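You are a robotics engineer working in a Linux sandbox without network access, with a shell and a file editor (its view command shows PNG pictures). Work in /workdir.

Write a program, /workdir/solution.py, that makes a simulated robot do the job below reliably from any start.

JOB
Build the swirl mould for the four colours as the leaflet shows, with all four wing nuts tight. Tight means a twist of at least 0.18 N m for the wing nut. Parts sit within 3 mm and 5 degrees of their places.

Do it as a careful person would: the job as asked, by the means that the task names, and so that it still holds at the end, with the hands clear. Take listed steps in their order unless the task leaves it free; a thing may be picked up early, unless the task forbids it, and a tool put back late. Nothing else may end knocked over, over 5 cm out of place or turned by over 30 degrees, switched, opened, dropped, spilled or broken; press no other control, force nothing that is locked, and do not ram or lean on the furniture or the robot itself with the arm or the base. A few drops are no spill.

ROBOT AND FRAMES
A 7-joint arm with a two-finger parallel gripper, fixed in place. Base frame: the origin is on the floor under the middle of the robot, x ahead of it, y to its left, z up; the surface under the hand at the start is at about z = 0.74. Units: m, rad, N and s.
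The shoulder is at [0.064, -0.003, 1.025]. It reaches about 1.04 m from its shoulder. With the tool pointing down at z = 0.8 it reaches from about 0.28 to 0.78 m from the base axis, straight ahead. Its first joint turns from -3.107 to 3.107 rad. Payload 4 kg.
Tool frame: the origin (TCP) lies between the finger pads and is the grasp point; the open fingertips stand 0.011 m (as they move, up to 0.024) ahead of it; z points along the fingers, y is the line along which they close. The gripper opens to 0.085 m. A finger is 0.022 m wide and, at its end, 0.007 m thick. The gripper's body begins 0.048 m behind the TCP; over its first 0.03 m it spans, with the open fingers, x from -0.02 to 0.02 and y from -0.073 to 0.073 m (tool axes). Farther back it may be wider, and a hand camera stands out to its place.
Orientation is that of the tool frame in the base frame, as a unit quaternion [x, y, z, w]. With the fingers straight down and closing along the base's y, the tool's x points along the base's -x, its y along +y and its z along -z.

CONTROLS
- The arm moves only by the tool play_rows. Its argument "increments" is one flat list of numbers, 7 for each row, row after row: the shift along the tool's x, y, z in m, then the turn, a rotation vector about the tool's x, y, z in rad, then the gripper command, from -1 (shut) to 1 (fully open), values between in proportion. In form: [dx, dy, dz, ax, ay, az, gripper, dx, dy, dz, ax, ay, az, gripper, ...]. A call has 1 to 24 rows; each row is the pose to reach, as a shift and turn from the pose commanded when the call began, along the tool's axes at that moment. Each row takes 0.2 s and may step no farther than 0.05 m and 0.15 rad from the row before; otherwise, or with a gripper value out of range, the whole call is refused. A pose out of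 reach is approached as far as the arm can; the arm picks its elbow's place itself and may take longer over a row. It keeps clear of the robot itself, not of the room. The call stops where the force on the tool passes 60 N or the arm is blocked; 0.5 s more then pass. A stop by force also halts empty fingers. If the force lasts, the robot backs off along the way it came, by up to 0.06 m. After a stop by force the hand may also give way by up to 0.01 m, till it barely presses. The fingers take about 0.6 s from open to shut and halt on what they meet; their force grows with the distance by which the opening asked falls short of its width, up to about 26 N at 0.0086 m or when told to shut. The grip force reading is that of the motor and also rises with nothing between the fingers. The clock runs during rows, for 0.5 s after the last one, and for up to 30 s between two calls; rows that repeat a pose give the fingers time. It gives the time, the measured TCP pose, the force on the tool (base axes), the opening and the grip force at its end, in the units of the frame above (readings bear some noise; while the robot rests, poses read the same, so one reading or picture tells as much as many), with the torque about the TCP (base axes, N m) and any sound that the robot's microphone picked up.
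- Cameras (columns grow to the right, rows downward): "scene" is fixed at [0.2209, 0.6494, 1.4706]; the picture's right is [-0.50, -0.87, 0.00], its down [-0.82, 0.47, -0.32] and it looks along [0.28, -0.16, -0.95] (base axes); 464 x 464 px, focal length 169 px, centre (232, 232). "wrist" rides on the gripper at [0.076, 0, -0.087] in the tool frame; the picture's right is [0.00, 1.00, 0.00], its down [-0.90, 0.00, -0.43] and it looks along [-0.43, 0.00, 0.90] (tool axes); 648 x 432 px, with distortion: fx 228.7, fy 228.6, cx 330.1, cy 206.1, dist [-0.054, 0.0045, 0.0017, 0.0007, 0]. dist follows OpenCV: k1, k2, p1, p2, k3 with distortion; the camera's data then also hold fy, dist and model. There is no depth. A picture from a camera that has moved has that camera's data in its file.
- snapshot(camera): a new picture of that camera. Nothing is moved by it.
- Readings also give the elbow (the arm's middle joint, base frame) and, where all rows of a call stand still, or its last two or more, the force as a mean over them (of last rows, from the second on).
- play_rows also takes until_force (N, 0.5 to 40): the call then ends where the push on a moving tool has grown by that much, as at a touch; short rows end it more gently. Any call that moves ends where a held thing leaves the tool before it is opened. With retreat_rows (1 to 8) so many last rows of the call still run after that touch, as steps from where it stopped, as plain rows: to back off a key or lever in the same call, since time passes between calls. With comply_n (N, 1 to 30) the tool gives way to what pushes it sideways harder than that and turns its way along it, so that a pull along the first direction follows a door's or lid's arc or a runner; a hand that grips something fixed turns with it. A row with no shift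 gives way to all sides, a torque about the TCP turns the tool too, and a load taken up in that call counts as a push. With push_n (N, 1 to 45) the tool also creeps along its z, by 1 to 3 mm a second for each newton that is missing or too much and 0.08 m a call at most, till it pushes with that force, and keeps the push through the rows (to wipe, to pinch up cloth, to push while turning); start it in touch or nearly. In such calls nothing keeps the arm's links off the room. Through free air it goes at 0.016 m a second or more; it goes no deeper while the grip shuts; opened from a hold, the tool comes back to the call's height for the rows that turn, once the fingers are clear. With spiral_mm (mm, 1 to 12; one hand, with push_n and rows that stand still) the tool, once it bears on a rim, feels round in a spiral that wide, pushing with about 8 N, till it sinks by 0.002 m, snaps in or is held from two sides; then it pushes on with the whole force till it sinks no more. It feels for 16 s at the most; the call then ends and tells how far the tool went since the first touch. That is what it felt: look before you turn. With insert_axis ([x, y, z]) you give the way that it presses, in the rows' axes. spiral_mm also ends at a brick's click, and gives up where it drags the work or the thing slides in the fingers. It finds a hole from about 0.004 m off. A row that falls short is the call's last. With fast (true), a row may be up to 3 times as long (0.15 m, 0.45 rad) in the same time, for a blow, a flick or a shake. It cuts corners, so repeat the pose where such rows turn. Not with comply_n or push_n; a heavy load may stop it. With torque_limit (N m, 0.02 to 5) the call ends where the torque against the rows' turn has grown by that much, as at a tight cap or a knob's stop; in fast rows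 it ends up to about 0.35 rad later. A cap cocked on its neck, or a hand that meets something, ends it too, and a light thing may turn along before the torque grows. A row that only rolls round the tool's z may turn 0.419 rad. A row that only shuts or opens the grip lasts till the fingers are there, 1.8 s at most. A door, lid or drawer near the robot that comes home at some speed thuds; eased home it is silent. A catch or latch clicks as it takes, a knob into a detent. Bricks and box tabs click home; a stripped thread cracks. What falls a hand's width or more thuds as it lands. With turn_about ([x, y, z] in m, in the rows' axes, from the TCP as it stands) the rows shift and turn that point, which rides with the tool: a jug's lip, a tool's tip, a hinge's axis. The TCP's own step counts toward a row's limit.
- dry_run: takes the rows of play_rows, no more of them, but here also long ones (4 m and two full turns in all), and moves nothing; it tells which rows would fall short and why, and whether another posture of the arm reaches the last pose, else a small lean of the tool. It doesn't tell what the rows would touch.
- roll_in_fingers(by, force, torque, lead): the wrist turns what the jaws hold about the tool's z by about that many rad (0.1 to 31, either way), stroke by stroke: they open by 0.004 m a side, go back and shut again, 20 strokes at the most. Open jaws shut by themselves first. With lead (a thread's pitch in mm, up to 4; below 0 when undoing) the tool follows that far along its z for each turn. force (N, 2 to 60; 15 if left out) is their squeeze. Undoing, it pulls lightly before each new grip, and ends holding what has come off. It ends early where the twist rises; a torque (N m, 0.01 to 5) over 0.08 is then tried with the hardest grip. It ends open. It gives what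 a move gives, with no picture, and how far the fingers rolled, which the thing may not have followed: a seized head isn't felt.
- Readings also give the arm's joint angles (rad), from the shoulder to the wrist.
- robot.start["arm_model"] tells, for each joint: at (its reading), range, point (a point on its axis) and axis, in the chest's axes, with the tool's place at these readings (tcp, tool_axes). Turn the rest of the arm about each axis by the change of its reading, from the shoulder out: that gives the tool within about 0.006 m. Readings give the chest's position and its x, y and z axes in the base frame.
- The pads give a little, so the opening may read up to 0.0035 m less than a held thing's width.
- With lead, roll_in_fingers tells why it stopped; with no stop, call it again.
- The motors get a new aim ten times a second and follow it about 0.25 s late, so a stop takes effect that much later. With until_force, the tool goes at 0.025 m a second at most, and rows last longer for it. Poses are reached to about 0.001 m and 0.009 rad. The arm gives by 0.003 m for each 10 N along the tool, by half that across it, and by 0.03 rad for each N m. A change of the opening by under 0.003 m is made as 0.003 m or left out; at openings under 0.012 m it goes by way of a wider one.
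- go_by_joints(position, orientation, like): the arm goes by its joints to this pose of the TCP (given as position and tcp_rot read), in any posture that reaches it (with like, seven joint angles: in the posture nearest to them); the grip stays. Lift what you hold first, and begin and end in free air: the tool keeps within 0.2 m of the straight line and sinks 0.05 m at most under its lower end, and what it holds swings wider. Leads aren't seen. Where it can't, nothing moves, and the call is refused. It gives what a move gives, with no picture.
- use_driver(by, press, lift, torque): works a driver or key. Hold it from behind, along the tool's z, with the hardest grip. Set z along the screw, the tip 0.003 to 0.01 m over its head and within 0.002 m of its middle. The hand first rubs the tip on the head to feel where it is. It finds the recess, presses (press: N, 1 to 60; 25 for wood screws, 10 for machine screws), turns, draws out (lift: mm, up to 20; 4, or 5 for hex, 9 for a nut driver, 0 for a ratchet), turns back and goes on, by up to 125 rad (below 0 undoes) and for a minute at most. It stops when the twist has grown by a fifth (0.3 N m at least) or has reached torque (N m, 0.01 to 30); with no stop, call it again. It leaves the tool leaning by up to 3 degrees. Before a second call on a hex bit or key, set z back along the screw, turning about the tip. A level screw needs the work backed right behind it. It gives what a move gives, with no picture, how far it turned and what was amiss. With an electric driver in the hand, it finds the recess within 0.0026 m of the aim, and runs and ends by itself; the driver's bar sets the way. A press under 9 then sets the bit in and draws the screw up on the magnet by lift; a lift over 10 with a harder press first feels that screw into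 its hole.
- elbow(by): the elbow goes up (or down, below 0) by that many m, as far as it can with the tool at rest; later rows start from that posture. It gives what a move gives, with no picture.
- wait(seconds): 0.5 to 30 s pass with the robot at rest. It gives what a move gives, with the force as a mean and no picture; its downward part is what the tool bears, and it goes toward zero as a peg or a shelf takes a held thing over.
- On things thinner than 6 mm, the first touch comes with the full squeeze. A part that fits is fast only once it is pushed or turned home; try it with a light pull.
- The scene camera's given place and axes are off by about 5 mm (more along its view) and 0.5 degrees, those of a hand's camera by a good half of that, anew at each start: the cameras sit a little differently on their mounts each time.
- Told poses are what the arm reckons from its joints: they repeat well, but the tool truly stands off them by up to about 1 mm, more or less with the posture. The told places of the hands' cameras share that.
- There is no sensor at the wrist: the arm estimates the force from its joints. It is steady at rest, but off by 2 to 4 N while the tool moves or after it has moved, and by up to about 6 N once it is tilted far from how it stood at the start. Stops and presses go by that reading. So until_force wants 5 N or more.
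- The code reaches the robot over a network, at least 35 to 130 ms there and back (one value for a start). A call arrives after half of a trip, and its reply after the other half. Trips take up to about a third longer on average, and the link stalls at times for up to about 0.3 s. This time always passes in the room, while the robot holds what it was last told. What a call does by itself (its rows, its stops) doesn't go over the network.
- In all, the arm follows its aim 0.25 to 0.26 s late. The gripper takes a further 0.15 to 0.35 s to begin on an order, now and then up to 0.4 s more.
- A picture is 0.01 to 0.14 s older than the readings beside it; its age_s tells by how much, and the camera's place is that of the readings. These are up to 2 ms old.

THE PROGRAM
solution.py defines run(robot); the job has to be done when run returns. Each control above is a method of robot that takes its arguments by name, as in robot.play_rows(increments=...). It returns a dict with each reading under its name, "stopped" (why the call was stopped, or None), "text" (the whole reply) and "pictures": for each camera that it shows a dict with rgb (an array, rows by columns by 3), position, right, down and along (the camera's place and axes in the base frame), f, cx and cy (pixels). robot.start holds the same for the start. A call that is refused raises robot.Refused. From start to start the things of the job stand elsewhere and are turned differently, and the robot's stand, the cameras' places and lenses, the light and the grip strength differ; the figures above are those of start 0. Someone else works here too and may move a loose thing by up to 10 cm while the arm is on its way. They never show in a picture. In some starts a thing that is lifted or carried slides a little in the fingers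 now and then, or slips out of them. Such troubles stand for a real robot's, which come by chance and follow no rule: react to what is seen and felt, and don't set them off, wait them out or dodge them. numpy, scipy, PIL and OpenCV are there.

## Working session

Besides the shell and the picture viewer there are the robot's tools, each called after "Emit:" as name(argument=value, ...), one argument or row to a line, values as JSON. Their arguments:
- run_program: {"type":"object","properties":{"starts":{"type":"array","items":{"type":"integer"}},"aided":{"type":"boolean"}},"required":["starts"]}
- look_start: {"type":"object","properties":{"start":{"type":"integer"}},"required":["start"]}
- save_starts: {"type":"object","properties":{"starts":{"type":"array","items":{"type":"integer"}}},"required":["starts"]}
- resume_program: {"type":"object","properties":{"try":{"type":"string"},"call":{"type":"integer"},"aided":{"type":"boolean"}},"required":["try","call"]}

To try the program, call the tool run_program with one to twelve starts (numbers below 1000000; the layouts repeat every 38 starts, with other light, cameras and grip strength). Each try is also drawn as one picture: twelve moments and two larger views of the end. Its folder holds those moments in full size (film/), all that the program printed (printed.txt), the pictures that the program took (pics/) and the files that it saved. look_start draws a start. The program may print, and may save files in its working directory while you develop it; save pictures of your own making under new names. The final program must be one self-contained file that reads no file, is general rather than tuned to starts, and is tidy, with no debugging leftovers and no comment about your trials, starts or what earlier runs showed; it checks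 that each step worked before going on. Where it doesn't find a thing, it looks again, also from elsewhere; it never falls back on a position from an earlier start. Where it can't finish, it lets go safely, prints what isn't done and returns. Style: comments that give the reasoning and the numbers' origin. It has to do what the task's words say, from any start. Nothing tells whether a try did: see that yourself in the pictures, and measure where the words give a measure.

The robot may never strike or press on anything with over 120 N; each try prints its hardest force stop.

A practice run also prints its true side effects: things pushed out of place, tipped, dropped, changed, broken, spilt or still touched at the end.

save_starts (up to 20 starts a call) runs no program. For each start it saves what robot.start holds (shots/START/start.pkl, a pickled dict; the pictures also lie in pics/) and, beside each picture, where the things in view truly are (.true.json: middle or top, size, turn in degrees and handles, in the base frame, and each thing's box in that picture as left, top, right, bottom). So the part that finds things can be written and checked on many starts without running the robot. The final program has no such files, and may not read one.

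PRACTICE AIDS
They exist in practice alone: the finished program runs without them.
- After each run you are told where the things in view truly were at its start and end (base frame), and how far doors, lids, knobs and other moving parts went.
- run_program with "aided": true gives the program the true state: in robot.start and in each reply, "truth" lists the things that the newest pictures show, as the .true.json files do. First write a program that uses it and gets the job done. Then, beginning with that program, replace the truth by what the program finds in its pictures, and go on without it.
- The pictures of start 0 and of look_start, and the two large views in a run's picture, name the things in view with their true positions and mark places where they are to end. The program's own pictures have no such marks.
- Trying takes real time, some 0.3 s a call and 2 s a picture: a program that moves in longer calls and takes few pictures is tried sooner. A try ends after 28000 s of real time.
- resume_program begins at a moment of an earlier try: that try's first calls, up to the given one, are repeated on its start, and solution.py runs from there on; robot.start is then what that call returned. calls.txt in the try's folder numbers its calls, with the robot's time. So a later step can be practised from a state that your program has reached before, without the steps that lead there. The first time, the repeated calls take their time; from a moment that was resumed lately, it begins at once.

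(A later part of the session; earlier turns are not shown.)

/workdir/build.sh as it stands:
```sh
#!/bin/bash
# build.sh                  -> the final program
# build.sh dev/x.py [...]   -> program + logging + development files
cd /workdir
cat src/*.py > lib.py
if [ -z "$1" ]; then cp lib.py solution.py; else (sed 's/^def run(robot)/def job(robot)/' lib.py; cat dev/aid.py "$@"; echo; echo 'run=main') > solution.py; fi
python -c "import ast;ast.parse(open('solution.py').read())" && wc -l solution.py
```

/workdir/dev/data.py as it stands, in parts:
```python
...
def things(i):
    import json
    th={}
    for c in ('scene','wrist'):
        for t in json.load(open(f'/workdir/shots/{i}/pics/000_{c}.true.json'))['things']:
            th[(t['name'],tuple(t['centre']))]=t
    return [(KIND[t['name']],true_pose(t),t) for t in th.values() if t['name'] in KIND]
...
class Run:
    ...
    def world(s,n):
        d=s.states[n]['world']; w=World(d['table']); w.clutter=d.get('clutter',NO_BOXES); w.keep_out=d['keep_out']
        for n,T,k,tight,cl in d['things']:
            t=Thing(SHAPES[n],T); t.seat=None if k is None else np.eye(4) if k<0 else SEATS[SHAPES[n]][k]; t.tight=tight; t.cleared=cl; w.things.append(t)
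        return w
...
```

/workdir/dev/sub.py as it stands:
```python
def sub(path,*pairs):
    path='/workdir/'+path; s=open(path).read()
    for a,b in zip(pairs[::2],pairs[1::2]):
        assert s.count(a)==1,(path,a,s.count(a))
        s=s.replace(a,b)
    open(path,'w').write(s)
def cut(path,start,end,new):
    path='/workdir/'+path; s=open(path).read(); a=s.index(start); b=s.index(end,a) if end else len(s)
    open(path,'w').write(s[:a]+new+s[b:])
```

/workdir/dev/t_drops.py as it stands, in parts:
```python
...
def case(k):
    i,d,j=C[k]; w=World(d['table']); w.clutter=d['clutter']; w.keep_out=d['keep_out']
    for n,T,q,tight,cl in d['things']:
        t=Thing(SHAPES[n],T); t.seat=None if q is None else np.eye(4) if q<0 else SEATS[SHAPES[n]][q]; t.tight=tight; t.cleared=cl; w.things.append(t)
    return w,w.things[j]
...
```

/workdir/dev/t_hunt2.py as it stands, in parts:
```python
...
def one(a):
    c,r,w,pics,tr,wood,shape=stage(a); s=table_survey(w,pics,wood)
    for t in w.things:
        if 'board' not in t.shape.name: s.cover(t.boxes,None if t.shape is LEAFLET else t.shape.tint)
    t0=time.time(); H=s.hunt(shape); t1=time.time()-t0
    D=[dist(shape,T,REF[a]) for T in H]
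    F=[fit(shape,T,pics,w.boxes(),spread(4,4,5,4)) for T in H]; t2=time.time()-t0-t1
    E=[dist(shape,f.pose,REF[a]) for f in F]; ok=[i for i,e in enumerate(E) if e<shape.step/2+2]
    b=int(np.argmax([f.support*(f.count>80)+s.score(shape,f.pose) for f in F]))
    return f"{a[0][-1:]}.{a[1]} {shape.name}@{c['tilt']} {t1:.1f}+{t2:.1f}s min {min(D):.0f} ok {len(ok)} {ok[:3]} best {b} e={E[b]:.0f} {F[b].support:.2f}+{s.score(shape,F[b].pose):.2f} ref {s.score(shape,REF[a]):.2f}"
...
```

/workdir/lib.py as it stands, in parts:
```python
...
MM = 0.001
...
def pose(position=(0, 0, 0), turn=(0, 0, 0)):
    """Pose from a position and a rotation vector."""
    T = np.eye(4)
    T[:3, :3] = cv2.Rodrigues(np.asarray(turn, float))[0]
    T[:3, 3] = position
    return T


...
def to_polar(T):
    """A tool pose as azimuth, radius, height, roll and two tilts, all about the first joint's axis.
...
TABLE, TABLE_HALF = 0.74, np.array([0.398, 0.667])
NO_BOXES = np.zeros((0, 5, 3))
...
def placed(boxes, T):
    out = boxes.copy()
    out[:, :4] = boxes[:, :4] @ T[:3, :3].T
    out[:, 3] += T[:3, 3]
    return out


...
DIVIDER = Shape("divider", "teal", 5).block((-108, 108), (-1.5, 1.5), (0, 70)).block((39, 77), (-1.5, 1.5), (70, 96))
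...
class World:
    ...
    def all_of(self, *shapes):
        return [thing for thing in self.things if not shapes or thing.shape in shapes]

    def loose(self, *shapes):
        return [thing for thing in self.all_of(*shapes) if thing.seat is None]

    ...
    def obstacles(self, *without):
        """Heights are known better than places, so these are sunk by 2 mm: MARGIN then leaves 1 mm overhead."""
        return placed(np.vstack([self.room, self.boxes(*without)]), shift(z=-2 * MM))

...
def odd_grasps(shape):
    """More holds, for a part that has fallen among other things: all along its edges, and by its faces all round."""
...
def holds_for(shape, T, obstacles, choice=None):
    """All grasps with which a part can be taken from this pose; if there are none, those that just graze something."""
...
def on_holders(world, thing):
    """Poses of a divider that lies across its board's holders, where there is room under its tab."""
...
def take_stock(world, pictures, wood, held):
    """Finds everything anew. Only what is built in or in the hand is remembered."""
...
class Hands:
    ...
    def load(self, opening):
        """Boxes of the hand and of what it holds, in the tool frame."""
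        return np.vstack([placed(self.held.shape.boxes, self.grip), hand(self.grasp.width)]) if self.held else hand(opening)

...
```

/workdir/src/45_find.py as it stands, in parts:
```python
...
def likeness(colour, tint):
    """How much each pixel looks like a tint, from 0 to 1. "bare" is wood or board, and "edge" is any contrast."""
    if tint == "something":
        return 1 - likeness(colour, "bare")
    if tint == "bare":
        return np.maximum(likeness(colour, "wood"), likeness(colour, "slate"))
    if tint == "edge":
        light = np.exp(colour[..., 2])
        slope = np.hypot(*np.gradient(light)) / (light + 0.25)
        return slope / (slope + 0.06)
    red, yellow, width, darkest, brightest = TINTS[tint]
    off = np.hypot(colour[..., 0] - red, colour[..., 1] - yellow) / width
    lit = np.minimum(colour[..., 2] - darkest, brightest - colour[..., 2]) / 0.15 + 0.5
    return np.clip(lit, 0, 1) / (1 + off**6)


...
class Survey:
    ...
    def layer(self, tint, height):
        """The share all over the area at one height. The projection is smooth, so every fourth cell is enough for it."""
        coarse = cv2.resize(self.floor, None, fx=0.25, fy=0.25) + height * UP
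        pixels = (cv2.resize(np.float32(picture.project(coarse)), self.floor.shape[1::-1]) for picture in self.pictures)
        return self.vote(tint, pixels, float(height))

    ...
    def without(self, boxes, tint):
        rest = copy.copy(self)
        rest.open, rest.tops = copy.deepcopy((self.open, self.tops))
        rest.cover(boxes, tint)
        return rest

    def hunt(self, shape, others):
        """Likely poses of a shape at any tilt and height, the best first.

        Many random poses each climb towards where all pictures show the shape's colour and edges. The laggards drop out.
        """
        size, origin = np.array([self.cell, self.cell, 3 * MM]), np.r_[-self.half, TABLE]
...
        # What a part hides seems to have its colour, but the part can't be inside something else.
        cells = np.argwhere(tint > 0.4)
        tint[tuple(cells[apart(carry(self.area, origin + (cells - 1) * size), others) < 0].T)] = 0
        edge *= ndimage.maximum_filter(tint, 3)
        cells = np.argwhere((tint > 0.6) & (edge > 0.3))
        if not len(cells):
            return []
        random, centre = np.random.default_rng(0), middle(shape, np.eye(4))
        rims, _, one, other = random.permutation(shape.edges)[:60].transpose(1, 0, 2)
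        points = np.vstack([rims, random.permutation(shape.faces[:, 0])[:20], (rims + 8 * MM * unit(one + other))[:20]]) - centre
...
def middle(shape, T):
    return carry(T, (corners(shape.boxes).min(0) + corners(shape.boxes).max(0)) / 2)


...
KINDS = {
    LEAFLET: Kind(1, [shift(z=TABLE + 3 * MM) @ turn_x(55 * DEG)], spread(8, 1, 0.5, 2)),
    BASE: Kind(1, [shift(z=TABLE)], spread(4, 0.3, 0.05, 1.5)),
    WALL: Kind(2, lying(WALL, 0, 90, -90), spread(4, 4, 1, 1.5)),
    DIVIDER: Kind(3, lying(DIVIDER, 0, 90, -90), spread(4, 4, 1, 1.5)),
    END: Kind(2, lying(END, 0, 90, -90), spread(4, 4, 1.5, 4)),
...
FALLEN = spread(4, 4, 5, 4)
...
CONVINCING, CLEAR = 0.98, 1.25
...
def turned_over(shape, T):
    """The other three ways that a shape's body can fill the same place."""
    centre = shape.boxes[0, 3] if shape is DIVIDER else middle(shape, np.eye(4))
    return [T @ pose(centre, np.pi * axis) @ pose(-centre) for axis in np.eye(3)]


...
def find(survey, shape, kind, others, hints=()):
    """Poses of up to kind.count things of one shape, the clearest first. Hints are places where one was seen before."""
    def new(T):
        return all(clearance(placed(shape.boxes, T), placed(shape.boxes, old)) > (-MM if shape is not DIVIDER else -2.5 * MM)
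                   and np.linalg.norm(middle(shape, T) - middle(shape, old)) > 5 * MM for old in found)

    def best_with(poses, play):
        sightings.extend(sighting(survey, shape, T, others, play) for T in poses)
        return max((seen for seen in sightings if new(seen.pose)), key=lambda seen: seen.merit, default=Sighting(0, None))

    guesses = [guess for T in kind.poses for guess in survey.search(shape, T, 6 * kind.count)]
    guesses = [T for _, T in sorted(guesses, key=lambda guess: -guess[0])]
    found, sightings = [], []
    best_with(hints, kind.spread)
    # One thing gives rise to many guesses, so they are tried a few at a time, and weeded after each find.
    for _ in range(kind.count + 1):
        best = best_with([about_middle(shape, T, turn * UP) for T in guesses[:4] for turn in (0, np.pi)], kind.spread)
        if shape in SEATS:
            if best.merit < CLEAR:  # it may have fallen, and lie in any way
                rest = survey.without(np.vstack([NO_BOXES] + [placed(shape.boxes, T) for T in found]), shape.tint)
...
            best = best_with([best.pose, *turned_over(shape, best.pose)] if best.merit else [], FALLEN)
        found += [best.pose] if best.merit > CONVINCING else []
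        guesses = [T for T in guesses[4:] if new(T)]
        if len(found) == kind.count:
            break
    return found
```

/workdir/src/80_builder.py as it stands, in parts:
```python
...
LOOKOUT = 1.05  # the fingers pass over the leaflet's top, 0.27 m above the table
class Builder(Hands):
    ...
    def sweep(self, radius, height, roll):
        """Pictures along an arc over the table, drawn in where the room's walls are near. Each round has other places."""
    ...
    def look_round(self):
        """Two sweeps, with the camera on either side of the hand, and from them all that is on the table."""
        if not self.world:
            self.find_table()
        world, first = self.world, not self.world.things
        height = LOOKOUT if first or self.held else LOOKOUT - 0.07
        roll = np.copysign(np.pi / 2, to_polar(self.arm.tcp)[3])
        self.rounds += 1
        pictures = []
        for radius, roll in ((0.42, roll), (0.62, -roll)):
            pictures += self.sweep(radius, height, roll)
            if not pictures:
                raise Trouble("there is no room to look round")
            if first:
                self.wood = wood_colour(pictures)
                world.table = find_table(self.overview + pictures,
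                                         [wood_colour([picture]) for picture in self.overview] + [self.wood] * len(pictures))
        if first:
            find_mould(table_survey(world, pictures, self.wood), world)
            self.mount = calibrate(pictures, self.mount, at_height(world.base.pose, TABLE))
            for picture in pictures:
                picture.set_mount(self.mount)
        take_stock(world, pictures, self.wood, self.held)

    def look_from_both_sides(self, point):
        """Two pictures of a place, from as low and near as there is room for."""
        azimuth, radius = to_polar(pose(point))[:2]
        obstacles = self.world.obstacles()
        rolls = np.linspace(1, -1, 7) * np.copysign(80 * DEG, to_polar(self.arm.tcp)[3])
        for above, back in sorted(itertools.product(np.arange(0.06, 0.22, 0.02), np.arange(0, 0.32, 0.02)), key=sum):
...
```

```bash
cd /workdir/dev; sed -i 's/H=s.hunt(shape)/H=s.hunt(shape,w.boxes(*w.all_of(WALL_BOARD,DIVIDER_BOARD)))/' t_hunt2.py; export OMP_NUM_THREADS=1; python t_hunt2.py | cut -d' ' -f1,2,4- > /tmp/a.txt; cat > tmp.py <<'EOF'
from sub import *
sub('src/45_find.py','''"bare" is wood or board, and "edge" is any contrast."""''','''"bare" is wood or board, and "edge" is any contrast.

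    "rim of" a tint is where that tint ends.
    """
    if tint.startswith("rim of "):
        return cv2.blur(cv2.morphologyEx(likeness(colour, tint.split()[-1]), cv2.MORPH_GRADIENT, None), (3, 3))''',
'''        tint, edge = (np.pad(np.dstack([self.layer(tint, z) for z in np.arange(TABLE, TABLE + 0.18, size[2])]), 1) for tint in (shape.tint, "edge"))
''','''        tint, edge = (np.pad(np.dstack([self.layer(tint, z) for z in np.arange(TABLE, TABLE + 0.18, size[2])]), 1)
                      for tint in (shape.tint, "rim of " + shape.tint))
''')
EOF
python tmp.py; (cd ..; ./build.sh dev/full.py);  python t_hunt2.py | cut -d' ' -f4- > /tmp/b.txt; paste -d'|' /tmp/a.txt /tmp/b.txt | sed 's/ ref [0-9.]*//g; s/, /,/g'
```

```text
2414 solution.py
1.0 nut@90 min 8 ok 1 [0] best 0 e=2 0.70+0.80|min 4 ok 1 [2] best 2 e=1 0.72+0.81
1.3 comb@0 min 10 ok 1 [16] best 16 e=0 0.73+0.52|min 7 ok 7 [1,2,3] best 11 e=0 0.74+0.52
1.4 end@57 min 4 ok 22 [0,1,2] best 9 e=0 0.81+0.54|min 5 ok 12 [0,1,2] best 3 e=0 0.81+0.54
1.9 pin@90 min 2 ok 30 [0,1,2] best 28 e=1 0.76+0.76|min 2 ok 27 [0,1,2] best 9 e=1 0.76+0.76
3.0 nut@117 min 3 ok 4 [24,25,29] best 31 e=1 0.67+0.63|min 6 ok 1 [13] best 13 e=2 0.62+0.62
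3.1 bar@0 min 516 ok 0 [] best 2 e=510 0.65+0.39|min 190 ok 0 [] best 33 e=774 0.87+0.55
3.3 comb@114 min 3 ok 7 [0,1,3] best 1 e=1 0.65+0.68|min 6 ok 2 [14,15] best 15 e=1 0.59+0.69
3.4 end@68 min 4 ok 14 [0,1,2] best 17 e=0 0.86+0.55|min 4 ok 7 [8,9,10] best 11 e=0 0.86+0.55
3.7 divider@91 min 4 ok 23 [0,1,2] best 3 e=0 0.82+0.56|min 4 ok 21 [0,1,2] best 10 e=0 0.84+0.55
3.8 end@0 min 3 ok 31 [0,1,2] best 8 e=0 0.75+0.42|min 3 ok 16 [0,1,2] best 0 e=0 0.75+0.42
3.9 pin@90 min 3 ok 29 [0,1,2] best 23 e=1 0.60+0.72|min 2 ok 27 [0,1,2] best 13 e=1 0.62+0.72
5.0 nut@90 min 386 ok 0 [] best 34 e=492 0.69+0.51|min 400 ok 0 [] best 18 e=544 0.68+0.47
5.5 pin@90 min 2 ok 28 [0,1,2] best 21 e=1 0.73+0.64|min 2 ok 19 [0,1,2] best 11 e=1 0.72+0.64
5.6 wall@90 min 20 ok 0 [] best 1 e=20 0.41+0.53|min 280 ok 0 [] best 34 e=307 0.43+0.49
5.7 divider@35 min 3 ok 7 [0,2,3] best 0 e=0 0.71+0.54|min 5 ok 2 [0,7] best 7 e=3 0.65+0.55
5.8 end@90 min 4 ok 6 [0,1,2] best 9 e=0 0.88+0.49|min 4 ok 6 [3,7,11] best 12 e=0 0.87+0.49
8.0 nut@90 min 156 ok 0 [] best 30 e=163 0.48+0.53|min 153 ok 0 [] best 4 e=193 0.36+0.64
8.1 bar@0 min 263 ok 0 [] best 34 e=265 0.69+0.56|min 248 ok 0 [] best 2 e=255 0.75+0.58
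8.2 divider@85 min 3 ok 19 [0,1,2] best 10 e=0 0.86+0.58|min 3 ok 12 [0,1,2] best 5 e=0 0.86+0.58
8.3 comb@0 min 11 ok 0 [] best 27 e=15 0.64+0.51|min 5 ok 11 [0,1,2] best 14 e=1 0.78+0.52
8.4 end@101 min 4 ok 28 [0,1,2] best 34 e=12 0.92+0.63|min 5 ok 33 [0,1,2] best 37 e=12 0.92+0.63
8.6 wall@101 min 14 ok 1 [8] best 8 e=0 0.90+0.63|min 13 ok 0 [] best 14 e=7 0.69+0.60
8.7 divider@95 min 2 ok 2 [2,6] best 2 e=0 0.82+0.63|min 3 ok 4 [0,1,12] best 1 e=0 0.89+0.63
8.8 end@90 min 3 ok 23 [0,1,2] best 19 e=0 0.87+0.60|min 3 ok 18 [0,1,2] best 16 e=0 0.86+0.60
```

```bash
cd /workdir/dev; cat > tmp.py <<'EOF'
from sub import *
sub('src/45_find.py','def hunt(self, shape, others):','def hunt(self, shape, cue, others):','(shape.tint, "rim of " + shape.tint))','(shape.tint, cue))',
'''            if best.merit < CLEAR:  # it may have fallen, and lie in any way
                rest = survey.without(np.vstack([NO_BOXES] + [placed(shape.boxes, T) for T in found]), shape.tint)
                best = best_with(rest.hunt(shape, others), FALLEN)
            best = best_with([best.pose, *turned_over(shape, best.pose)] if best.merit else [], FALLEN)
''','''            best = best_with(variants(best), FALLEN)
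            for cue in ("rim of " + shape.tint, "edge"):
                if best.merit < CLEAR and (cue, len(found)) not in hunted:  # it may have fallen, and lie in any way
                    hunted.add((cue, len(found)))
                    rest = survey.without(np.vstack([NO_BOXES] + [placed(shape.boxes, T) for T in found]), shape.tint)
                    best = best_with(variants(best_with(rest.hunt(shape, cue, others), FALLEN)), FALLEN)
''','''    found, sightings = [], []
''','''    found, sightings, hunted = [], [], set()
''','''    guesses = [guess for T in kind.poses''','''    def variants(seen):
        return [seen.pose, *turned_over(shape, seen.pose)] if seen.merit else []

    guesses = [guess for T in kind.poses''')
sub('src/80_builder.py','''        take_stock(world, pictures, self.wood, self.held)
''','''        take_stock(world, pictures, self.wood, self.held)
        if any(len(world.all_of(shape)) < kind.count for shape, kind in KINDS.items()):
            pictures += self.sweep(0.64, LOOKOUT, 0)
            self.rounds += 1
            pictures += self.sweep(0.52, LOOKOUT - 0.05, -roll)
            take_stock(world, pictures, self.wood, self.held)
''','''and from them all that is on the table."""''','''and from them all that is on the table.

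        If something is missing, two more sweeps look behind things.
        """''')
EOF
python tmp.py; (cd ..; ./build.sh dev/full.py); export OMP_NUM_THREADS=1; (python t_rounds.py 026_58:0,1 > /tmp/r.txt 2>&1 &) ; cat > tmp3.py <<'EOF'
from t_drops import *
R=pickle.load(open('/workdir/data/drops_out.pkl','rb'))
for r in R:
    if r[1]=='divider' and not r[3].lower().endswith('fit'):
        w,t=case(r[0]); m=middle(DIVIDER,t.pose); H=holds_for(DIVIDER,t.pose,w.obstacles(t)); H2=holds_for(DIVIDER,t.pose,w.obstacles(t),odd_grasps(DIVIDER))
        O=on_holders(w,t)
        print(r[0],r[2],r[3][:14],'rho',round(to_polar(pose(m))[1],2),'z',round((m[2]-TABLE)/MM),'tilt',round(np.degrees(np.arccos(t.pose[2,2]))),'H',len(H),len(H2),Counter(round(h.grasp.width*1000) for h in H2).most_common(),'onh',len(O),'loose',len(w.loose(DIVIDER)))
EOF
python tmp3.py; cat /tmp/r.txt
```

```text
2427 solution.py
14 mould NOMOVE rho 0.63 z 92 tilt 48 H 8 2 [(70, 2)] onh 0 loose 3
18 else shove shove sh rho 0.6 z 26 tilt 90 H 8 51 [(70, 51)] onh 24 loose 1
45 mould shove shove sh rho 0.64 z 110 tilt 68 H 82 58 [(70, 58)] onh 0 loose 3
46 mould shove shove sh rho 0.62 z 72 tilt 85 H 0 38 [(3, 30), (70, 8)] onh 0 loose 3
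49 else shove shove sh rho 0.66 z 28 tilt 90 H 41 68 [(70, 68)] onh 24 loose 1
70 else shove shove sh rho 0.59 z 34 tilt 80 H 62 47 [(70, 47)] onh 0 loose 3
71 else shove shove sh rho 0.61 z 25 tilt 94 H 36 20 [(70, 20)] onh 0 loose 3
73 else shove shove sh rho 0.59 z 26 tilt 90 H 21 64 [(70, 64)] onh 5 loose 2
102 mould shove shove NO rho 0.61 z 92 tilt 89 H 15 6 [(70, 6)] onh 0 loose 3
106 mould shove shove sh rho 0.56 z 98 tilt 73 H 112 19 [(70, 19)] onh 24 loose 1
127 mould shove shove NO rho 0.62 z 78 tilt 87 H 19 47 [(3, 24), (70, 23)] onh 0 loose 3
128 mould shove NOHOLD rho 0.62 z 76 tilt 73 H 40 5 [(3, 5)] onh 0 loose 3
131 mould NOHOLD rho 0.69 z 45 tilt 24 H 0 0 [] onh 23 loose 1
154 else shove shove sh rho 0.67 z 23 tilt 82 H 6 8 [(70, 8)] onh 0 loose 3
157 else NOMOVE rho 0.65 z 23 tilt 99 H 0 22 [(70, 22)] onh 6 loose 2
158 else shove shove sh rho 0.65 z 28 tilt 80 H 24 71 [(70, 71)] onh 24 loose 1
180 mould shove shove sh rho 0.52 z 43 tilt 28 H 3 0 [] onh 5 loose 2
212 mould shove NOMOVE rho 0.63 z 93 tilt 91 H 16 74 [(70, 74)] onh 0 loose 3
214 mould shove shove sh rho 0.6 z 101 tilt 112 H 0 117 [(3, 71), (70, 46)] onh 5 loose 2
215 else shove shove sh rho 0.62 z 39 tilt 69 H 102 31 [(70, 31)] onh 5 loose 2
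216 else shove shove sh rho 0.66 z 28 tilt 90 H 8 48 [(70, 48)] onh 23 loose 1
217 else shove shove sh rho 0.69 z 27 tilt 81 H 6 42 [(70, 42)] onh 23 loose 1
237 else shove shove sh rho 0.61 z 25 tilt 105 H 38 5 [(70, 5)] onh 0 loose 3
262 mould shove shove sh rho 0.55 z 108 tilt 70 H 74 68 [(70, 64), (3, 4)] onh 0 loose 3
263 mould shove shove NO rho 0.59 z 76 tilt 85 H 24 109 [(70, 77), (3, 32)] onh 0 loose 2
290 mould NOHOLD rho 0.65 z 47 tilt 14 H 0 0 [] onh 0 loose 3
292 mould NOMOVE rho 0.52 z 71 tilt 74 H 22 48 [(70, 48)] onh 5 loose 2
294 else shove shove sh rho 0.66 z 28 tilt 90 H 24 68 [(70, 68)] onh 23 loose 1
400 mould shove NOHOLD rho 0.61 z 92 tilt 54 H 63 8 [(70, 8)] onh 0 loose 3
401 mould NOHOLD rho 0.67 z 44 tilt 27 H 0 0 [] onh 0 loose 3
403 else shove shove sh rho 0.63 z 28 tilt 83 H 53 38 [(70, 38)] onh 5 loose 2
405 else shove shove sh rho 0.61 z 27 tilt 86 H 92 52 [(70, 52)] onh 23 loose 1
```

```bash
cd /workdir; cat /tmp/r.txt; ls; wc -l src/*.py; cat build.sh; ls dev
```

```text
026_58:0 42s [] w156 156 d138 129 122 e132 132 p128 124 c140 b156 152 n153 146 146 142
026_58:1 39s [] d132 117 115 c140 b152 145 n151 150 150 145
build.sh
crop.py
data
dev
explib.py
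lg.sh
lib.py
ov.sh
pics
runs
sheet.py
shots
solution.py
src
start0
tab.py
tab2.py
v
v.png
    19 src/00_head.py
    86 src/10_geometry.py
   135 src/20_arm.py
   261 src/30_shapes.py
   187 src/40_vision.py
   344 src/45_find.py
   437 src/50_plan.py
   147 src/60_mould.py
   130 src/65_stock.py
   287 src/70_hands.py
   264 src/80_builder.py
    21 src/90_run.py
  2318 total
#!/bin/bash
# build.sh                  -> the final program
# build.sh dev/x.py [...]   -> program + logging + development files
cd /workdir
cat src/*.py > lib.py
if [ -z "$1" ]; then cp lib.py solution.py; else (sed 's/^def run(robot)/def job(robot)/' lib.py; cat dev/aid.py "$@"; echo; echo 'run=main') > solution.py; fi
python -c "import ast;ast.parse(open('solution.py').read())" && wc -l solution.py
B0.npy
M0.npy
aid.py
col.py
collect.py
data.py
drop.py
dropsim.py
e1.py
full.py
lab.py
m1.py
m2.py
m3.py
m4.py
main1.py
meas.py
mounts.pkl
nut1.py
nut2.py
nut3.py
nut4.py
nut5.py
nut6.py
quick.py
show.py
sim.py
slides.py
sub.py
t1.py
t10.py
t11.py
t2.py
t3.py
t4.py
t5.py
t6.py
t7.py
t8.py
t9.py
t_cal.py
t_cal2.py
t_clutter.py
t_drops.py
t_dv.py
t_find.py
t_held.py
t_held2.py
t_hunt.py
t_hunt2.py
t_hunt3.py
t_lab.py
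t_mask.py
t_odd.py
t_ref.py
t_rounds.py
t_stock.py
t_tab.py
tmp.py
tmp2.py
tmp3.py
tmp_n.py
x0.pkl
```

```bash
cd /workdir; cat src/00_head.py src/10_geometry.py src/20_arm.py src/30_shapes.py
```

```text
"""Builds the swirl mould as its leaflet shows."""

import copy
import functools
import itertools
import math
from collections import Counter, namedtuple

import cv2
import numpy as np
from scipy import ndimage
from scipy.optimize import linear_sum_assignment
from scipy.spatial.transform import Rotation


class Trouble(Exception):
    """A step did not go as planned. The builder then looks again and plans anew."""


# ---------------------------------------------------------------------------
# Geometry. A pose is a 4 x 4 matrix; lengths are in m and angles in rad.
# ---------------------------------------------------------------------------

MM = 0.001
DEG = np.pi / 180
UP = np.array([0.0, 0.0, 1.0])
inv = np.linalg.inv


def pose(position=(0, 0, 0), turn=(0, 0, 0)):
    """Pose from a position and a rotation vector."""
    T = np.eye(4)
    T[:3, :3] = cv2.Rodrigues(np.asarray(turn, float))[0]
    T[:3, 3] = position
    return T


def shift(x=0.0, y=0.0, z=0.0):
    return pose((x, y, z))


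def turn_x(angle):
    return pose(turn=(angle, 0, 0))


def turn_y(angle):
    return pose(turn=(0, angle, 0))


def turn_z(angle):
    return pose(turn=(0, 0, angle))


def carry(T, points):
    """Points taken from the frame T into the frame that T is given in."""
    return np.asarray(points) @ T[:3, :3].T + T[:3, 3]


def rotvec(T):
    return Rotation.from_matrix(T[:3, :3]).as_rotvec()


def moved(T, offset):
    """T shifted by an offset given in the outer frame."""
    return pose(offset) @ T


def at_height(T, z):
    return moved(T, (0, 0, z - T[2, 3]))


def between(A, B, share):
    """Pose that lies this share of the way from A to B."""
    step = inv(A) @ B
    return A @ pose(share * step[:3, 3], share * rotvec(step))


def gap(A, B):
    """Distance and angle between two poses."""
    step = inv(A) @ B
    return np.linalg.norm(step[:3, 3]), np.linalg.norm(rotvec(step))


def heading(vector):
    return np.arctan2(vector[1], vector[0])


def wrap(angle):
    return (angle + np.pi) % (2 * np.pi) - np.pi


def unit(vectors):
    return vectors / np.maximum(np.linalg.norm(vectors, axis=-1, keepdims=True), 1e-12)


def spaced(low, high, step):
    """Evenly spaced values from low to high, no farther apart than step."""
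    return np.linspace(low, high, max(2, int(np.ceil((high - low) / step)) + 1))


def hand_pose(position, yaw, lean=0.0):
    """Tool pointing down, the camera looking towards yaw; lean tips the fingers that way too."""
    return pose(position, (0, 0, yaw)) @ turn_y(np.pi - lean)


# ---------------------------------------------------------------------------
# The arm: what it can reach, and the calls that move it.
# ---------------------------------------------------------------------------

# From the arm model: where the first two axes cross, then the lengths up to the TCP.
SHOULDER = np.array([0.06, 0.0, 1.025])
UPPER_ARM, FOREARM, HAND = 0.4208, 0.3143, 0.3095
# The joints' ranges, drawn in so that plans keep off the stops and off a straight elbow or wrist.
# The first joint ends early on the left, where the robot's own mast stands.
JOINT_LOW = np.array([-2.9, -1.0, -2.9, 0.38, -2.6, 0.2, -2.95])
JOINT_HIGH = np.array([1.7, 2.1, 2.9, 2.45, 2.6, 1.98, 2.95])
LEFTMOST = JOINT_HIGH[0] - 0.1
SLACK = 0.06  # on its way the arm may go this much nearer to the stops
WIDEST = 0.085
MOST_ROWS = 24
ROW_SHIFT, ROW_TURN = 0.045, 0.14  # a little under what one row may step
AIM_SHIFT, AIM_TURN = 0.6 * MM, 0.35 * DEG  # the arm rounds its aim by up to this much


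def joints(T, slack=0.0):
    """Joint angles that reach the tool pose with the elbow straight up, or None."""
    x, y, z = (T[:3, 3] - HAND * T[:3, 2] - SHOULDER).tolist()
    bend = (x * x + y * y + z * z - UPPER_ARM**2 - FOREARM**2) / (2 * UPPER_ARM * FOREARM)
    if abs(bend) > 1:
        return None
    swing, elbow = math.atan2(y, x), math.acos(bend)
    pitch = math.atan2(math.hypot(x, y), z) - math.atan2(FOREARM * math.sin(elbow), UPPER_ARM + FOREARM * bend)
    a, b, c, d = math.cos(swing), math.sin(swing), math.cos(pitch + elbow), math.sin(pitch + elbow)
    rest = np.array([[a * c, b * c, -d], [-b, a, 0], [a * d, b * d, c]]) @ T[:3, :3]
    angles = np.array([swing, pitch, 0.0, elbow, math.atan2(-rest[1, 2], rest[0, 2]),
                       math.atan2(math.hypot(*rest[:2, 2]), rest[2, 2]), math.atan2(rest[2, 1], rest[2, 0])])
    return angles if ((JOINT_LOW - slack < angles) & (angles < JOINT_HIGH + slack)).all() else None


def tool_at(angles):
    swing, pitch, _, elbow, twist, bend, roll = angles
    return (pose(SHOULDER, swing * UP) @ turn_y(pitch) @ shift(z=UPPER_ARM) @ turn_y(elbow) @ shift(z=FOREARM)
            @ turn_z(-twist) @ turn_y(bend) @ turn_z(np.pi - roll) @ shift(z=HAND))


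def to_polar(T):
    """A tool pose as azimuth, radius, height, roll and two tilts, all about the first joint's axis.

    The roll is close to the last joint's angle: 0 with the camera on the far side.
    """
    out = T[:3, 3] - SHOULDER
    local = turn_z(-heading(out)) @ T
    tilt = unit(np.cross(-UP, local[:3, 2])) * np.arccos(np.clip(-local[2, 2], -1, 1))
    roll = heading((pose(turn=-tilt) @ local)[:3, 0])
    return np.array([heading(out), np.hypot(*out[:2]), T[2, 3], roll, *tilt[:2]])


def from_polar(azimuth, radius, height, roll, tilt_x=0.0, tilt_y=0.0):
    return (shift(*SHOULDER[:2]) @ turn_z(azimuth) @ pose((radius, 0, height), (tilt_x, tilt_y, 0))
            @ turn_z(roll) @ turn_x(np.pi))


def arc(A, B, bulge=0.0):
    """Poses from A to B with all joints turning evenly, so that none meets its stop. A bulge is added halfway."""
    a, b = joints(A, SLACK), joints(B, SLACK)
    shares = spaced(0, 1, 0.1 / max((np.abs(b - a) + np.pi * np.abs(bulge)).max(), 0.1))
    return [tool_at(a + share * (b - a) + np.sin(np.pi * share) * bulge) for share in shares]


def rows_along(stops, step=ROW_SHIFT):
    """Rows through a chain of poses. They start and end gently, and peak at 1.3 times the mean speed."""
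    times = np.cumsum([0] + [max(far / step, angle / ROW_TURN, 1e-6) for far, angle in map(gap, stops, stops[1:])])
    even = np.linspace(0, 1, int(1.3 * times[-1]) + 2)[1:]
    places = np.interp(times[-1] * (even - 0.3 * np.sin(2 * np.pi * even) / (2 * np.pi)), times, range(len(stops)))
    legs = np.minimum(places.astype(int), len(stops) - 2)
    return [between(stops[leg], stops[leg + 1], place - leg) for leg, place in zip(legs, places)]


def stop_on(path, T):
    """Where the command stands after a stop at the measured pose T: on the path, and as far along it as T."""
    legs = [(between(A, B, share), B[:3, 3] - A[:3, 3]) for A, B in zip(path, path[1:])
            for share in spaced(0, 1, 0.25 * MM / max(gap(A, B)[0], 0.05 * gap(A, B)[1], MM))]
    P, way = min(legs, key=lambda leg: np.linalg.norm(leg[0][:3, 3] - T[:3, 3]) + 0.05 * np.abs(leg[0] - T)[:3, :3].max())
    return moved(P, unit(way) * (unit(way) @ (T[:3, 3] - P[:3, 3])))


class Arm:
    """Keeps track of the measured pose and of the commanded one, from which all rows count."""

    def __init__(self, robot):
        self.robot = robot
        self.jaws = WIDEST
        self.read(robot.start)
        self.aim = self.tcp

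    def read(self, reply):
        self.reply = reply
        self.tcp = pose(reply["position"], Rotation.from_quat(reply["tcp_rot"]).as_rotvec())
        self.opening = reply["opening"]
        self.force = np.array(reply["force"])

    def call(self, control, **arguments):
        """Runs a control that leaves the arm at a pose of its own choosing."""
        try:
            self.read(control(**arguments))
        except self.robot.Refused as refusal:
            raise Trouble(f"the robot refused a move ({refusal})") from refusal
        self.aim = self.tcp
        return self.reply["stopped"]

    def play(self, poses, jaws=None, **options):
        """Goes through the poses. Returns why the arm stopped early, or None."""
        if jaws is not None:
            self.jaws = float(np.clip(jaws, 0, WIDEST))
        for first in range(0, len(poses), MOST_ROWS):
            batch = poses[first:first + MOST_ROWS]
            steps = [inv(self.aim) @ T for T in batch]
            rows = [[*step[:3, 3], *rotvec(step), 2 * self.jaws / WIDEST - 1] for step in steps]
            start = self.aim
            stopped = self.call(self.robot.play_rows, increments=np.ravel(rows).tolist(), **options)
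            if stopped:
                self.aim = stop_on([start, *batch], self.tcp)
                return stopped
            self.aim = batch[-1]
        return None

    def sync(self):
        """In free air the command lies within the rounding of the measured pose; this draws the record to it."""
        offset = np.clip(self.aim[:3, 3] - self.tcp[:3, 3], -AIM_SHIFT, AIM_SHIFT)
        turn = np.clip(rotvec(inv(self.tcp) @ self.aim), -AIM_TURN, AIM_TURN)
        self.aim = moved(self.tcp @ pose(turn=turn), offset)

    def go(self, target, jaws=None, step=ROW_SHIFT, **options):
        return self.play(rows_along([self.aim, target], step), jaws, **options)

    def set_jaws(self, jaws):
        """The fingers start up to 0.75 s late and take 0.6 s, hence the repeated rows."""
        return self.play([self.aim] * 5, jaws)


# ---------------------------------------------------------------------------
# Shapes. Sizes are written in mm, as measured on the parts in close pictures.
# A set of boxes is an array k x 5 x 3: three axes, the centre and the half sizes.
# ---------------------------------------------------------------------------

TABLE, TABLE_HALF = 0.74, np.array([0.398, 0.667])
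NO_BOXES = np.zeros((0, 5, 3))


def box(x, y, z):
    """One box from its spans along the three axes, in mm."""
    low, high = np.sort([x, y, z]).T * MM
    return np.vstack([np.eye(3), (low + high) / 2, (high - low) / 2])[None]


def placed(boxes, T):
    out = boxes.copy()
    out[:, :4] = boxes[:, :4] @ T[:3, :3].T
    out[:, 3] += T[:3, 3]
    return out


def corners(boxes):
    signs = np.array(list(itertools.product((-1, 1), repeat=3)))
    return (boxes[:, None, 3] + (signs * boxes[:, None, 4]) @ boxes[:, :3]).reshape(-1, 3)


def clearance(A, B, most=0.03):
    """Least gap between two sets of boxes by separating axes, counted up to most. Below 0 they overlap."""
    offset = B[None, :, 3] - A[:, None, 3]
    radii = np.linalg.norm(A[:, 4], axis=1)
    outside = np.abs(np.einsum("abk,bik->abi", offset, B[:, :3])) - B[None, :, 4]
    i, j = np.nonzero(outside.max(2) - radii[:, None] < most)
    if not len(i):
        return most
    a, b = A[i], B[j]
    across = np.cross(a[:, :3, None], b[:, None, :3]).reshape(-1, 9, 3)
    across = np.where(np.linalg.norm(across, axis=2, keepdims=True) > 1e-3, unit(across), a[:, :1])
    axes = np.concatenate([a[:, :3], b[:, :3], across], axis=1)
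    spans = sum((np.abs(axes @ c[:, :3].transpose(0, 2, 1)) * c[:, None, 4]).sum(2) for c in (a, b))
    return min(most, (np.abs((axes * offset[i, j, None]).sum(2)) - spans).max(1).min())


def apart(points, boxes):
    """About how far each point lies from the nearest box. Below 0 it is inside."""
    gaps = [(np.abs((points - centre) @ np.array(axes).T) - half).max(1) for *axes, centre, half in boxes]
    return np.min([np.ones(len(points)), *gaps], axis=0)


def hidden(points, eye, boxes):
    """Which points have a box between them and the eye."""
    if not len(points) or not len(boxes):
        return np.zeros(len(points), bool)
    start = np.einsum("kij,kj->ki", boxes[:, :3], eye - boxes[:, 3])[..., None].astype(np.float32)
    way = (boxes[:, :3] @ (points - eye).T).astype(np.float32) + 1e-9
    half = (boxes[:, 4, :, None] - 0.2 * MM).astype(np.float32)
    one, other = (-half - start) / way, (half - start) / way
    enter, leave = np.minimum(one, other).max(1), np.maximum(one, other).min(1)
    return ((enter < leave) & (enter < 1) & (leave > 0)).any(0)


class Shape:
    """A rigid thing: boxes that enclose it, and samples of its edges and faces to find it by.

    Its origin lies under its middle as it stands in the mould, with x along its length.
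    """

    def __init__(self, name, tint, step):
        self.name, self.tint, self.step = name, tint, step
        self.boxes = NO_BOXES
        self.cores = NO_BOXES  # boxes that hide its own edges: those of a rod lie inside it
        self.edges = np.zeros((0, 4, 3))  # point, tangent, and the normals of the two faces that meet there
        self.radii = np.zeros(0)  # not 0 for a rod's outline, which lies that far to the side of the point
        self.faces = np.zeros((0, 2, 3))  # point and normal
        self.grooves = None  # a shape made of the edges of its notches alone

    def add_edges(self, points, tangent, one, other, radius=0.0):
        rows = np.stack(np.broadcast_arrays(np.asarray(points) * MM, tangent, one, other), axis=1)
        self.edges = np.vstack([self.edges, rows])
        self.radii = np.append(self.radii, np.full(len(rows), radius * MM))

    def add_line(self, start, end, one, other, radius=0.0):
        count = max(1, round(np.linalg.norm(end - start) / self.step))
        self.add_edges(start + np.outer((np.arange(count) + 0.5) / count, end - start), unit(end - start),
                       one, other, radius)

    def block(self, x, y, z, seen=True):
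        """A box. Where it is to be seen, its faces are sampled for their colour."""
        new = box(x, y, z)
        self.boxes, self.cores = np.vstack([self.boxes, new]), np.vstack([self.cores, new])
        if seen:
            centre, half = new[0, 3:]
            counts = np.ceil(half / MM / self.step).astype(int)
            ticks = [h * ((2 * np.arange(n) + 1) / n - 1) for h, n in zip(half, counts)]
            for axis, side in itertools.product(range(3), (-1, 1)):
                grid = itertools.product(*ticks[:axis], [side * half[axis]], *ticks[axis + 1:])
                self.faces = np.vstack([self.faces, [(centre + p, side * np.eye(3)[axis]) for p in grid]])
        return self

    def prism(self, outline, span, on_edge=False):
        """Edges of an outline, given anticlockwise in (x, y) and drawn along z; on_edge: in (x, z), along y."""
        frame = np.array([[1, 0, 0], [0, 0, 1], [0, -1, 0]]) if on_edge else np.eye(3)
        flat = np.array(outline, float) @ frame[:2]
        sides = unit(np.roll(flat, -1, 0) - flat)
        normals = np.cross(sides, frame[2])
        low, high = np.outer(span, frame[2])
        for i, (start, end) in enumerate(zip(flat, np.roll(flat, -1, 0))):
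            self.add_line(start + low, end + low, normals[i], -frame[2])
            self.add_line(start + high, end + high, normals[i], frame[2])
            if sides[i - 1] @ normals[i] > 0.8:  # a sharp outer corner
                self.add_line(start + low, start + high, normals[i - 1], normals[i])
        return self

    def ring(self, x, y, z, diameter, facing, hole=True):
        """The rim of a hole or of a rod's end, in a face that looks up (1) or down (-1)."""
        angles = np.linspace(0, 2 * np.pi, max(10, round(6 * diameter / self.step)), endpoint=False)
        out = np.c_[np.cos(angles), np.sin(angles), 0 * angles]
        self.add_edges((x, y, z) + out * diameter / 2, np.cross(UP, out), facing * UP, facing * UP if hole else out)
        return self

    def bore(self, x, y, z, diameter):
        return self.ring(x, y, z[0], diameter, -1).ring(x, y, z[1], diameter, 1)

    def rod(self, x, y, z, diameter, seen=True):
        radius = diameter / 2
        for side in (-1, 1):
            self.add_line(np.array([x, y, z[0]], float), np.array([x, y, z[1]], float), UP, UP, side * radius)
        if seen:
            self.faces = np.vstack([self.faces, [(np.array([x, y, h]) * MM, 0 * UP) for h in spaced(*z, self.step)]])
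        self.block((x - radius, x + radius), (y - radius, y + radius), z, seen=False)
        self.cores[-1, 4, :2] *= 0.7
        return self

    def slab(self, length, width, z, notches=()):
        """A centred block with notches (middle, width, depth) in its +y side."""
        x, y = length / 2, width / 2
        outline = [(-x, -y), (x, -y), (x, y)]
        if notches:
            self.grooves = Shape("grooves", self.tint, 1.5).block((-x, x), (-y, y), z, seen=False)
        for middle, wide, deep in sorted(notches, reverse=True):
            notch = [(middle + wide / 2, y), (middle + wide / 2, y - deep), (middle - wide / 2, y - deep), (middle - wide / 2, y)]
            outline += notch
            for (start, end), (height, facing) in itertools.product(zip(notch, notch[1:]), zip(z, (-UP, UP))):
                self.grooves.add_line(np.r_[start, height], np.r_[end, height], facing, facing)
            for lip in (notch[0], notch[-1]):
                self.grooves.add_line(np.r_[lip, z[0]], np.r_[lip, z[1]], (0, 1, 0), (0, 1, 0))
        return self.block((-x, x), (-y, y), z).prism(outline + [(-x, y)], z)

    def holder(self, x, y, width, length, top):
        """A block that stands on a board."""
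        x0, x1, y0, y1 = x - width / 2, x + width / 2, y - length / 2, y + length / 2
        self.block((x0, x1), (y0, y1), (BOARD_TOP, top), seen=False)
        return self.prism([(x0, y0), (x1, y0), (x1, y1), (x0, y1)], (BOARD_TOP, top))


def mirrored(outline):
    return [(-x, z) for x, z in reversed(outline)]


BOARD_TOP, PLATE, WALL_HEIGHT, STUD_TOP = 8, 20, 70, 112
STUD_X, ROW_Y, END_X, PITCH = 126, 52, 110, 21
STUDS = list(itertools.product((-STUD_X, STUD_X), (-ROW_Y, ROW_Y)))

BASE = Shape("base", "grey", 8).slab(290, 132, (0, PLATE)).ring(0, ROW_Y, PLATE, 11, 1).ring(0, -ROW_Y, PLATE, 11, 1)
for stud in STUDS:
    BASE.rod(*stud, (PLATE, 87), 5, seen=False).rod(*stud, (87, STUD_TOP), 6, seen=False)
    BASE.ring(*stud, STUD_TOP, 4.5, 1, hole=False)

WALL = Shape("wall", "white", 6).slab(282, 20, (0, WALL_HEIGHT), [(-END_X, 14.6, 5), (END_X, 14.6, 5)])
WALL.bore(-STUD_X, 0, (0, WALL_HEIGHT), 8).bore(STUD_X, 0, (0, WALL_HEIGHT), 8).bore(0, 0, (0, WALL_HEIGHT), 12)

PIN = Shape("pin", "brass", 3).rod(0, 0, (0, 100), 10)
for z, facing in ((0, -1), (100, 1)):  # both ends are chamfered by 1 mm
    PIN.ring(0, 0, z, 8, facing).ring(0, 0, z - facing, 10, facing, hole=False)

END = Shape("end", "pink", 4).slab(92, 12, (0, WALL_HEIGHT), [(x, 5.5, 5) for x in (-PITCH, 0, PITCH)])

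TAB_X = 58
DIVIDER = Shape("divider", "teal", 5).block((-108, 108), (-1.5, 1.5), (0, 70)).block((39, 77), (-1.5, 1.5), (70, 96))
DIVIDER.prism([(-108, 0), (108, 0), (108, 70), (77, 70), (77, 92), (73, 96), (43, 96), (39, 92), (39, 70), (-108, 70)],
              (-1.5, 1.5), on_edge=True)

COMB = Shape("comb", "black", 4).slab(126, 22, (17, 28)).bore(-ROW_Y, 0, (17, 28), 11.6).bore(ROW_Y, 0, (17, 28), 11.6)
for tooth in np.array([-1.5, -0.5, 0.5, 1.5]) * PITCH:
    COMB.block((tooth - 8.25, tooth + 8.25), (-11, 11), (0, 17))
    COMB.prism([(tooth + x, z) for x, z in [(-8.25, 17), (-8.25, 4), (-5, 0), (5, 0), (8.25, 4), (8.25, 17)]],
               (-11, 11), on_edge=True)

BAR = Shape("bar", "steel", 4).slab(126, 30, (0, 8)).bore(-ROW_Y, 0, (0, 8), 8).bore(ROW_Y, 0, (0, 8), 8)

WING = [(7, 3.5), (11, 5), (17.3, 13), (17.3, 17.5), (14.5, 20.8), (9.5, 19), (6.3, 11)]
NUT = Shape("nut", "steel", 2).rod(0, 0, (0, 10.3), 14.6).bore(0, 0, (0, 10.3), 6)
NUT.ring(0, 0, 0, 14.6, -1, hole=False).ring(0, 0, 10.3, 14.6, 1, hole=False)
for side, wing in ((1, WING), (-1, mirrored(WING))):
    NUT.block((8 * side, 17.3 * side), (-1.5, 1.5), (10, 20)).prism(wing, (-1.5, 1.5), on_edge=True)

# The parts come on two boards, whose holders stand in the fingers' way.
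WALL_BOARD, DIVIDER_BOARD = (Shape(name, "slate", 10).slab(250, 300, (0, BOARD_TOP)) for name in ("wall board", "divider board"))
for y in (-115, -55):
    WALL_BOARD.rod(95, y, (BOARD_TOP, 34), 19, seen=False).ring(95, y, 34, 11, 1)
for y in (-75, 75):
    WALL_BOARD.holder(35, y, 19, 60, 18)
for x, y in itertools.product((27, 65, 103), (-70, 70)):
    DIVIDER_BOARD.holder(x, y, 14, 20, 26)
for x in (-95, -30):
    DIVIDER_BOARD.block((x - 10, x + 10), (30, 110), (BOARD_TOP, 16), seen=False)
    for y in (-110, -50):
        DIVIDER_BOARD.block((x - 2, x + 2), (y - 2, y + 2), (BOARD_TOP, 18), seen=False)

# The leaflet's sheet, drawn flat with its lower edge on the x axis. Only its foot stands out against the table.
LEAFLET = Shape("leaflet", "paper", 10).block((-210, 210), (0, 100), (-4, 0)).block((-210, 210), (100, 320), (-4, 0), seen=False)
for start, end, out in (((-210, 0), (210, 0), (0, -1)), ((210, 0), (210, 100), (1, 0)), ((-210, 0), (-210, 100), (-1, 0))):
    LEAFLET.add_line(np.r_[start, 0.0], np.r_[end, 0.0], np.r_[out, 0.0], UP)


def fingertip(opening):
    """How far the tips stand ahead of the TCP: 11 mm when open, then more as the 57.5 mm links swing in."""
    return 0.011 + np.sqrt(0.0575**2 - (opening / 2 - 0.0057) ** 2) - 0.0441


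def fingers(opening):
    """Boxes of both fingers in the tool frame: pad's end, pad's back, knuckle, inner links and the slanted outer link."""
    inner, tip = opening / 2 / MM, fingertip(opening) / MM
    knuckle = np.array([0, inner + 26, tip - 51])
    crank = np.array([0, 57 + 5 * opening / WIDEST, -64 - 23 * opening / WIDEST])
    link = knuckle - crank
    finger = np.vstack([box((-11, 11), (inner, inner + 7.5), (tip - 10, tip)),
                        box((-11, 11), (inner, inner + 14), (tip - 37, tip - 10)),
                        box((-20, 20), (inner, inner + 32), (tip - 57, tip - 37)),
                        box((-20, 20), (0, inner + 26), (-70, -48)), box((-20, 20), (0, 66), (-98, crank[2])),
                        placed(box((-14, 14), (-7, 7), (0, np.linalg.norm(link))),
                               pose(crank * MM, (np.arctan2(-link[1], link[2]), 0, 0)))])
    return np.vstack([finger, placed(finger, turn_z(np.pi))])


def pads(opening):
    """The two pads as the hand camera sees them: 22 x 37.5 x 6.5, with rounded corners at the tip."""
    inner, tip = opening / 2 / MM, fingertip(opening) / MM
    shape = Shape("pads", "black", 2)
    for span in ((inner, inner + 6.5), (-inner - 6.5, -inner)):
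        shape.prism([(-11, tip - 37.5), (11, tip - 37.5), (11, tip - 2), (9, tip), (-9, tip), (-11, tip - 2)], span, True)
        shape.block((-10, 10), span, (tip - 37.5, tip - 1), seen=False)
    return shape


# Behind the fingers: the gripper's body with its plug, the wrist with its own camera housing, the hand camera.
BODY = np.vstack([box((-38, 38), (-43, 43), (-150, -68)), box((-56, -28), (-30, 30), (-125, -80)),
                  box((-46, 46), (-46, 46), (-360, -150)), box((38, 85), (-65, 65), (-185, -140))])
CAMERA = box((30, 105), (-35, 35), (-122, -78))


@functools.cache
def hand(opening):
    return np.vstack([fingers(opening), BODY, CAMERA])


@functools.cache
def hand_corners(opening):
    return corners(hand(opening))
```

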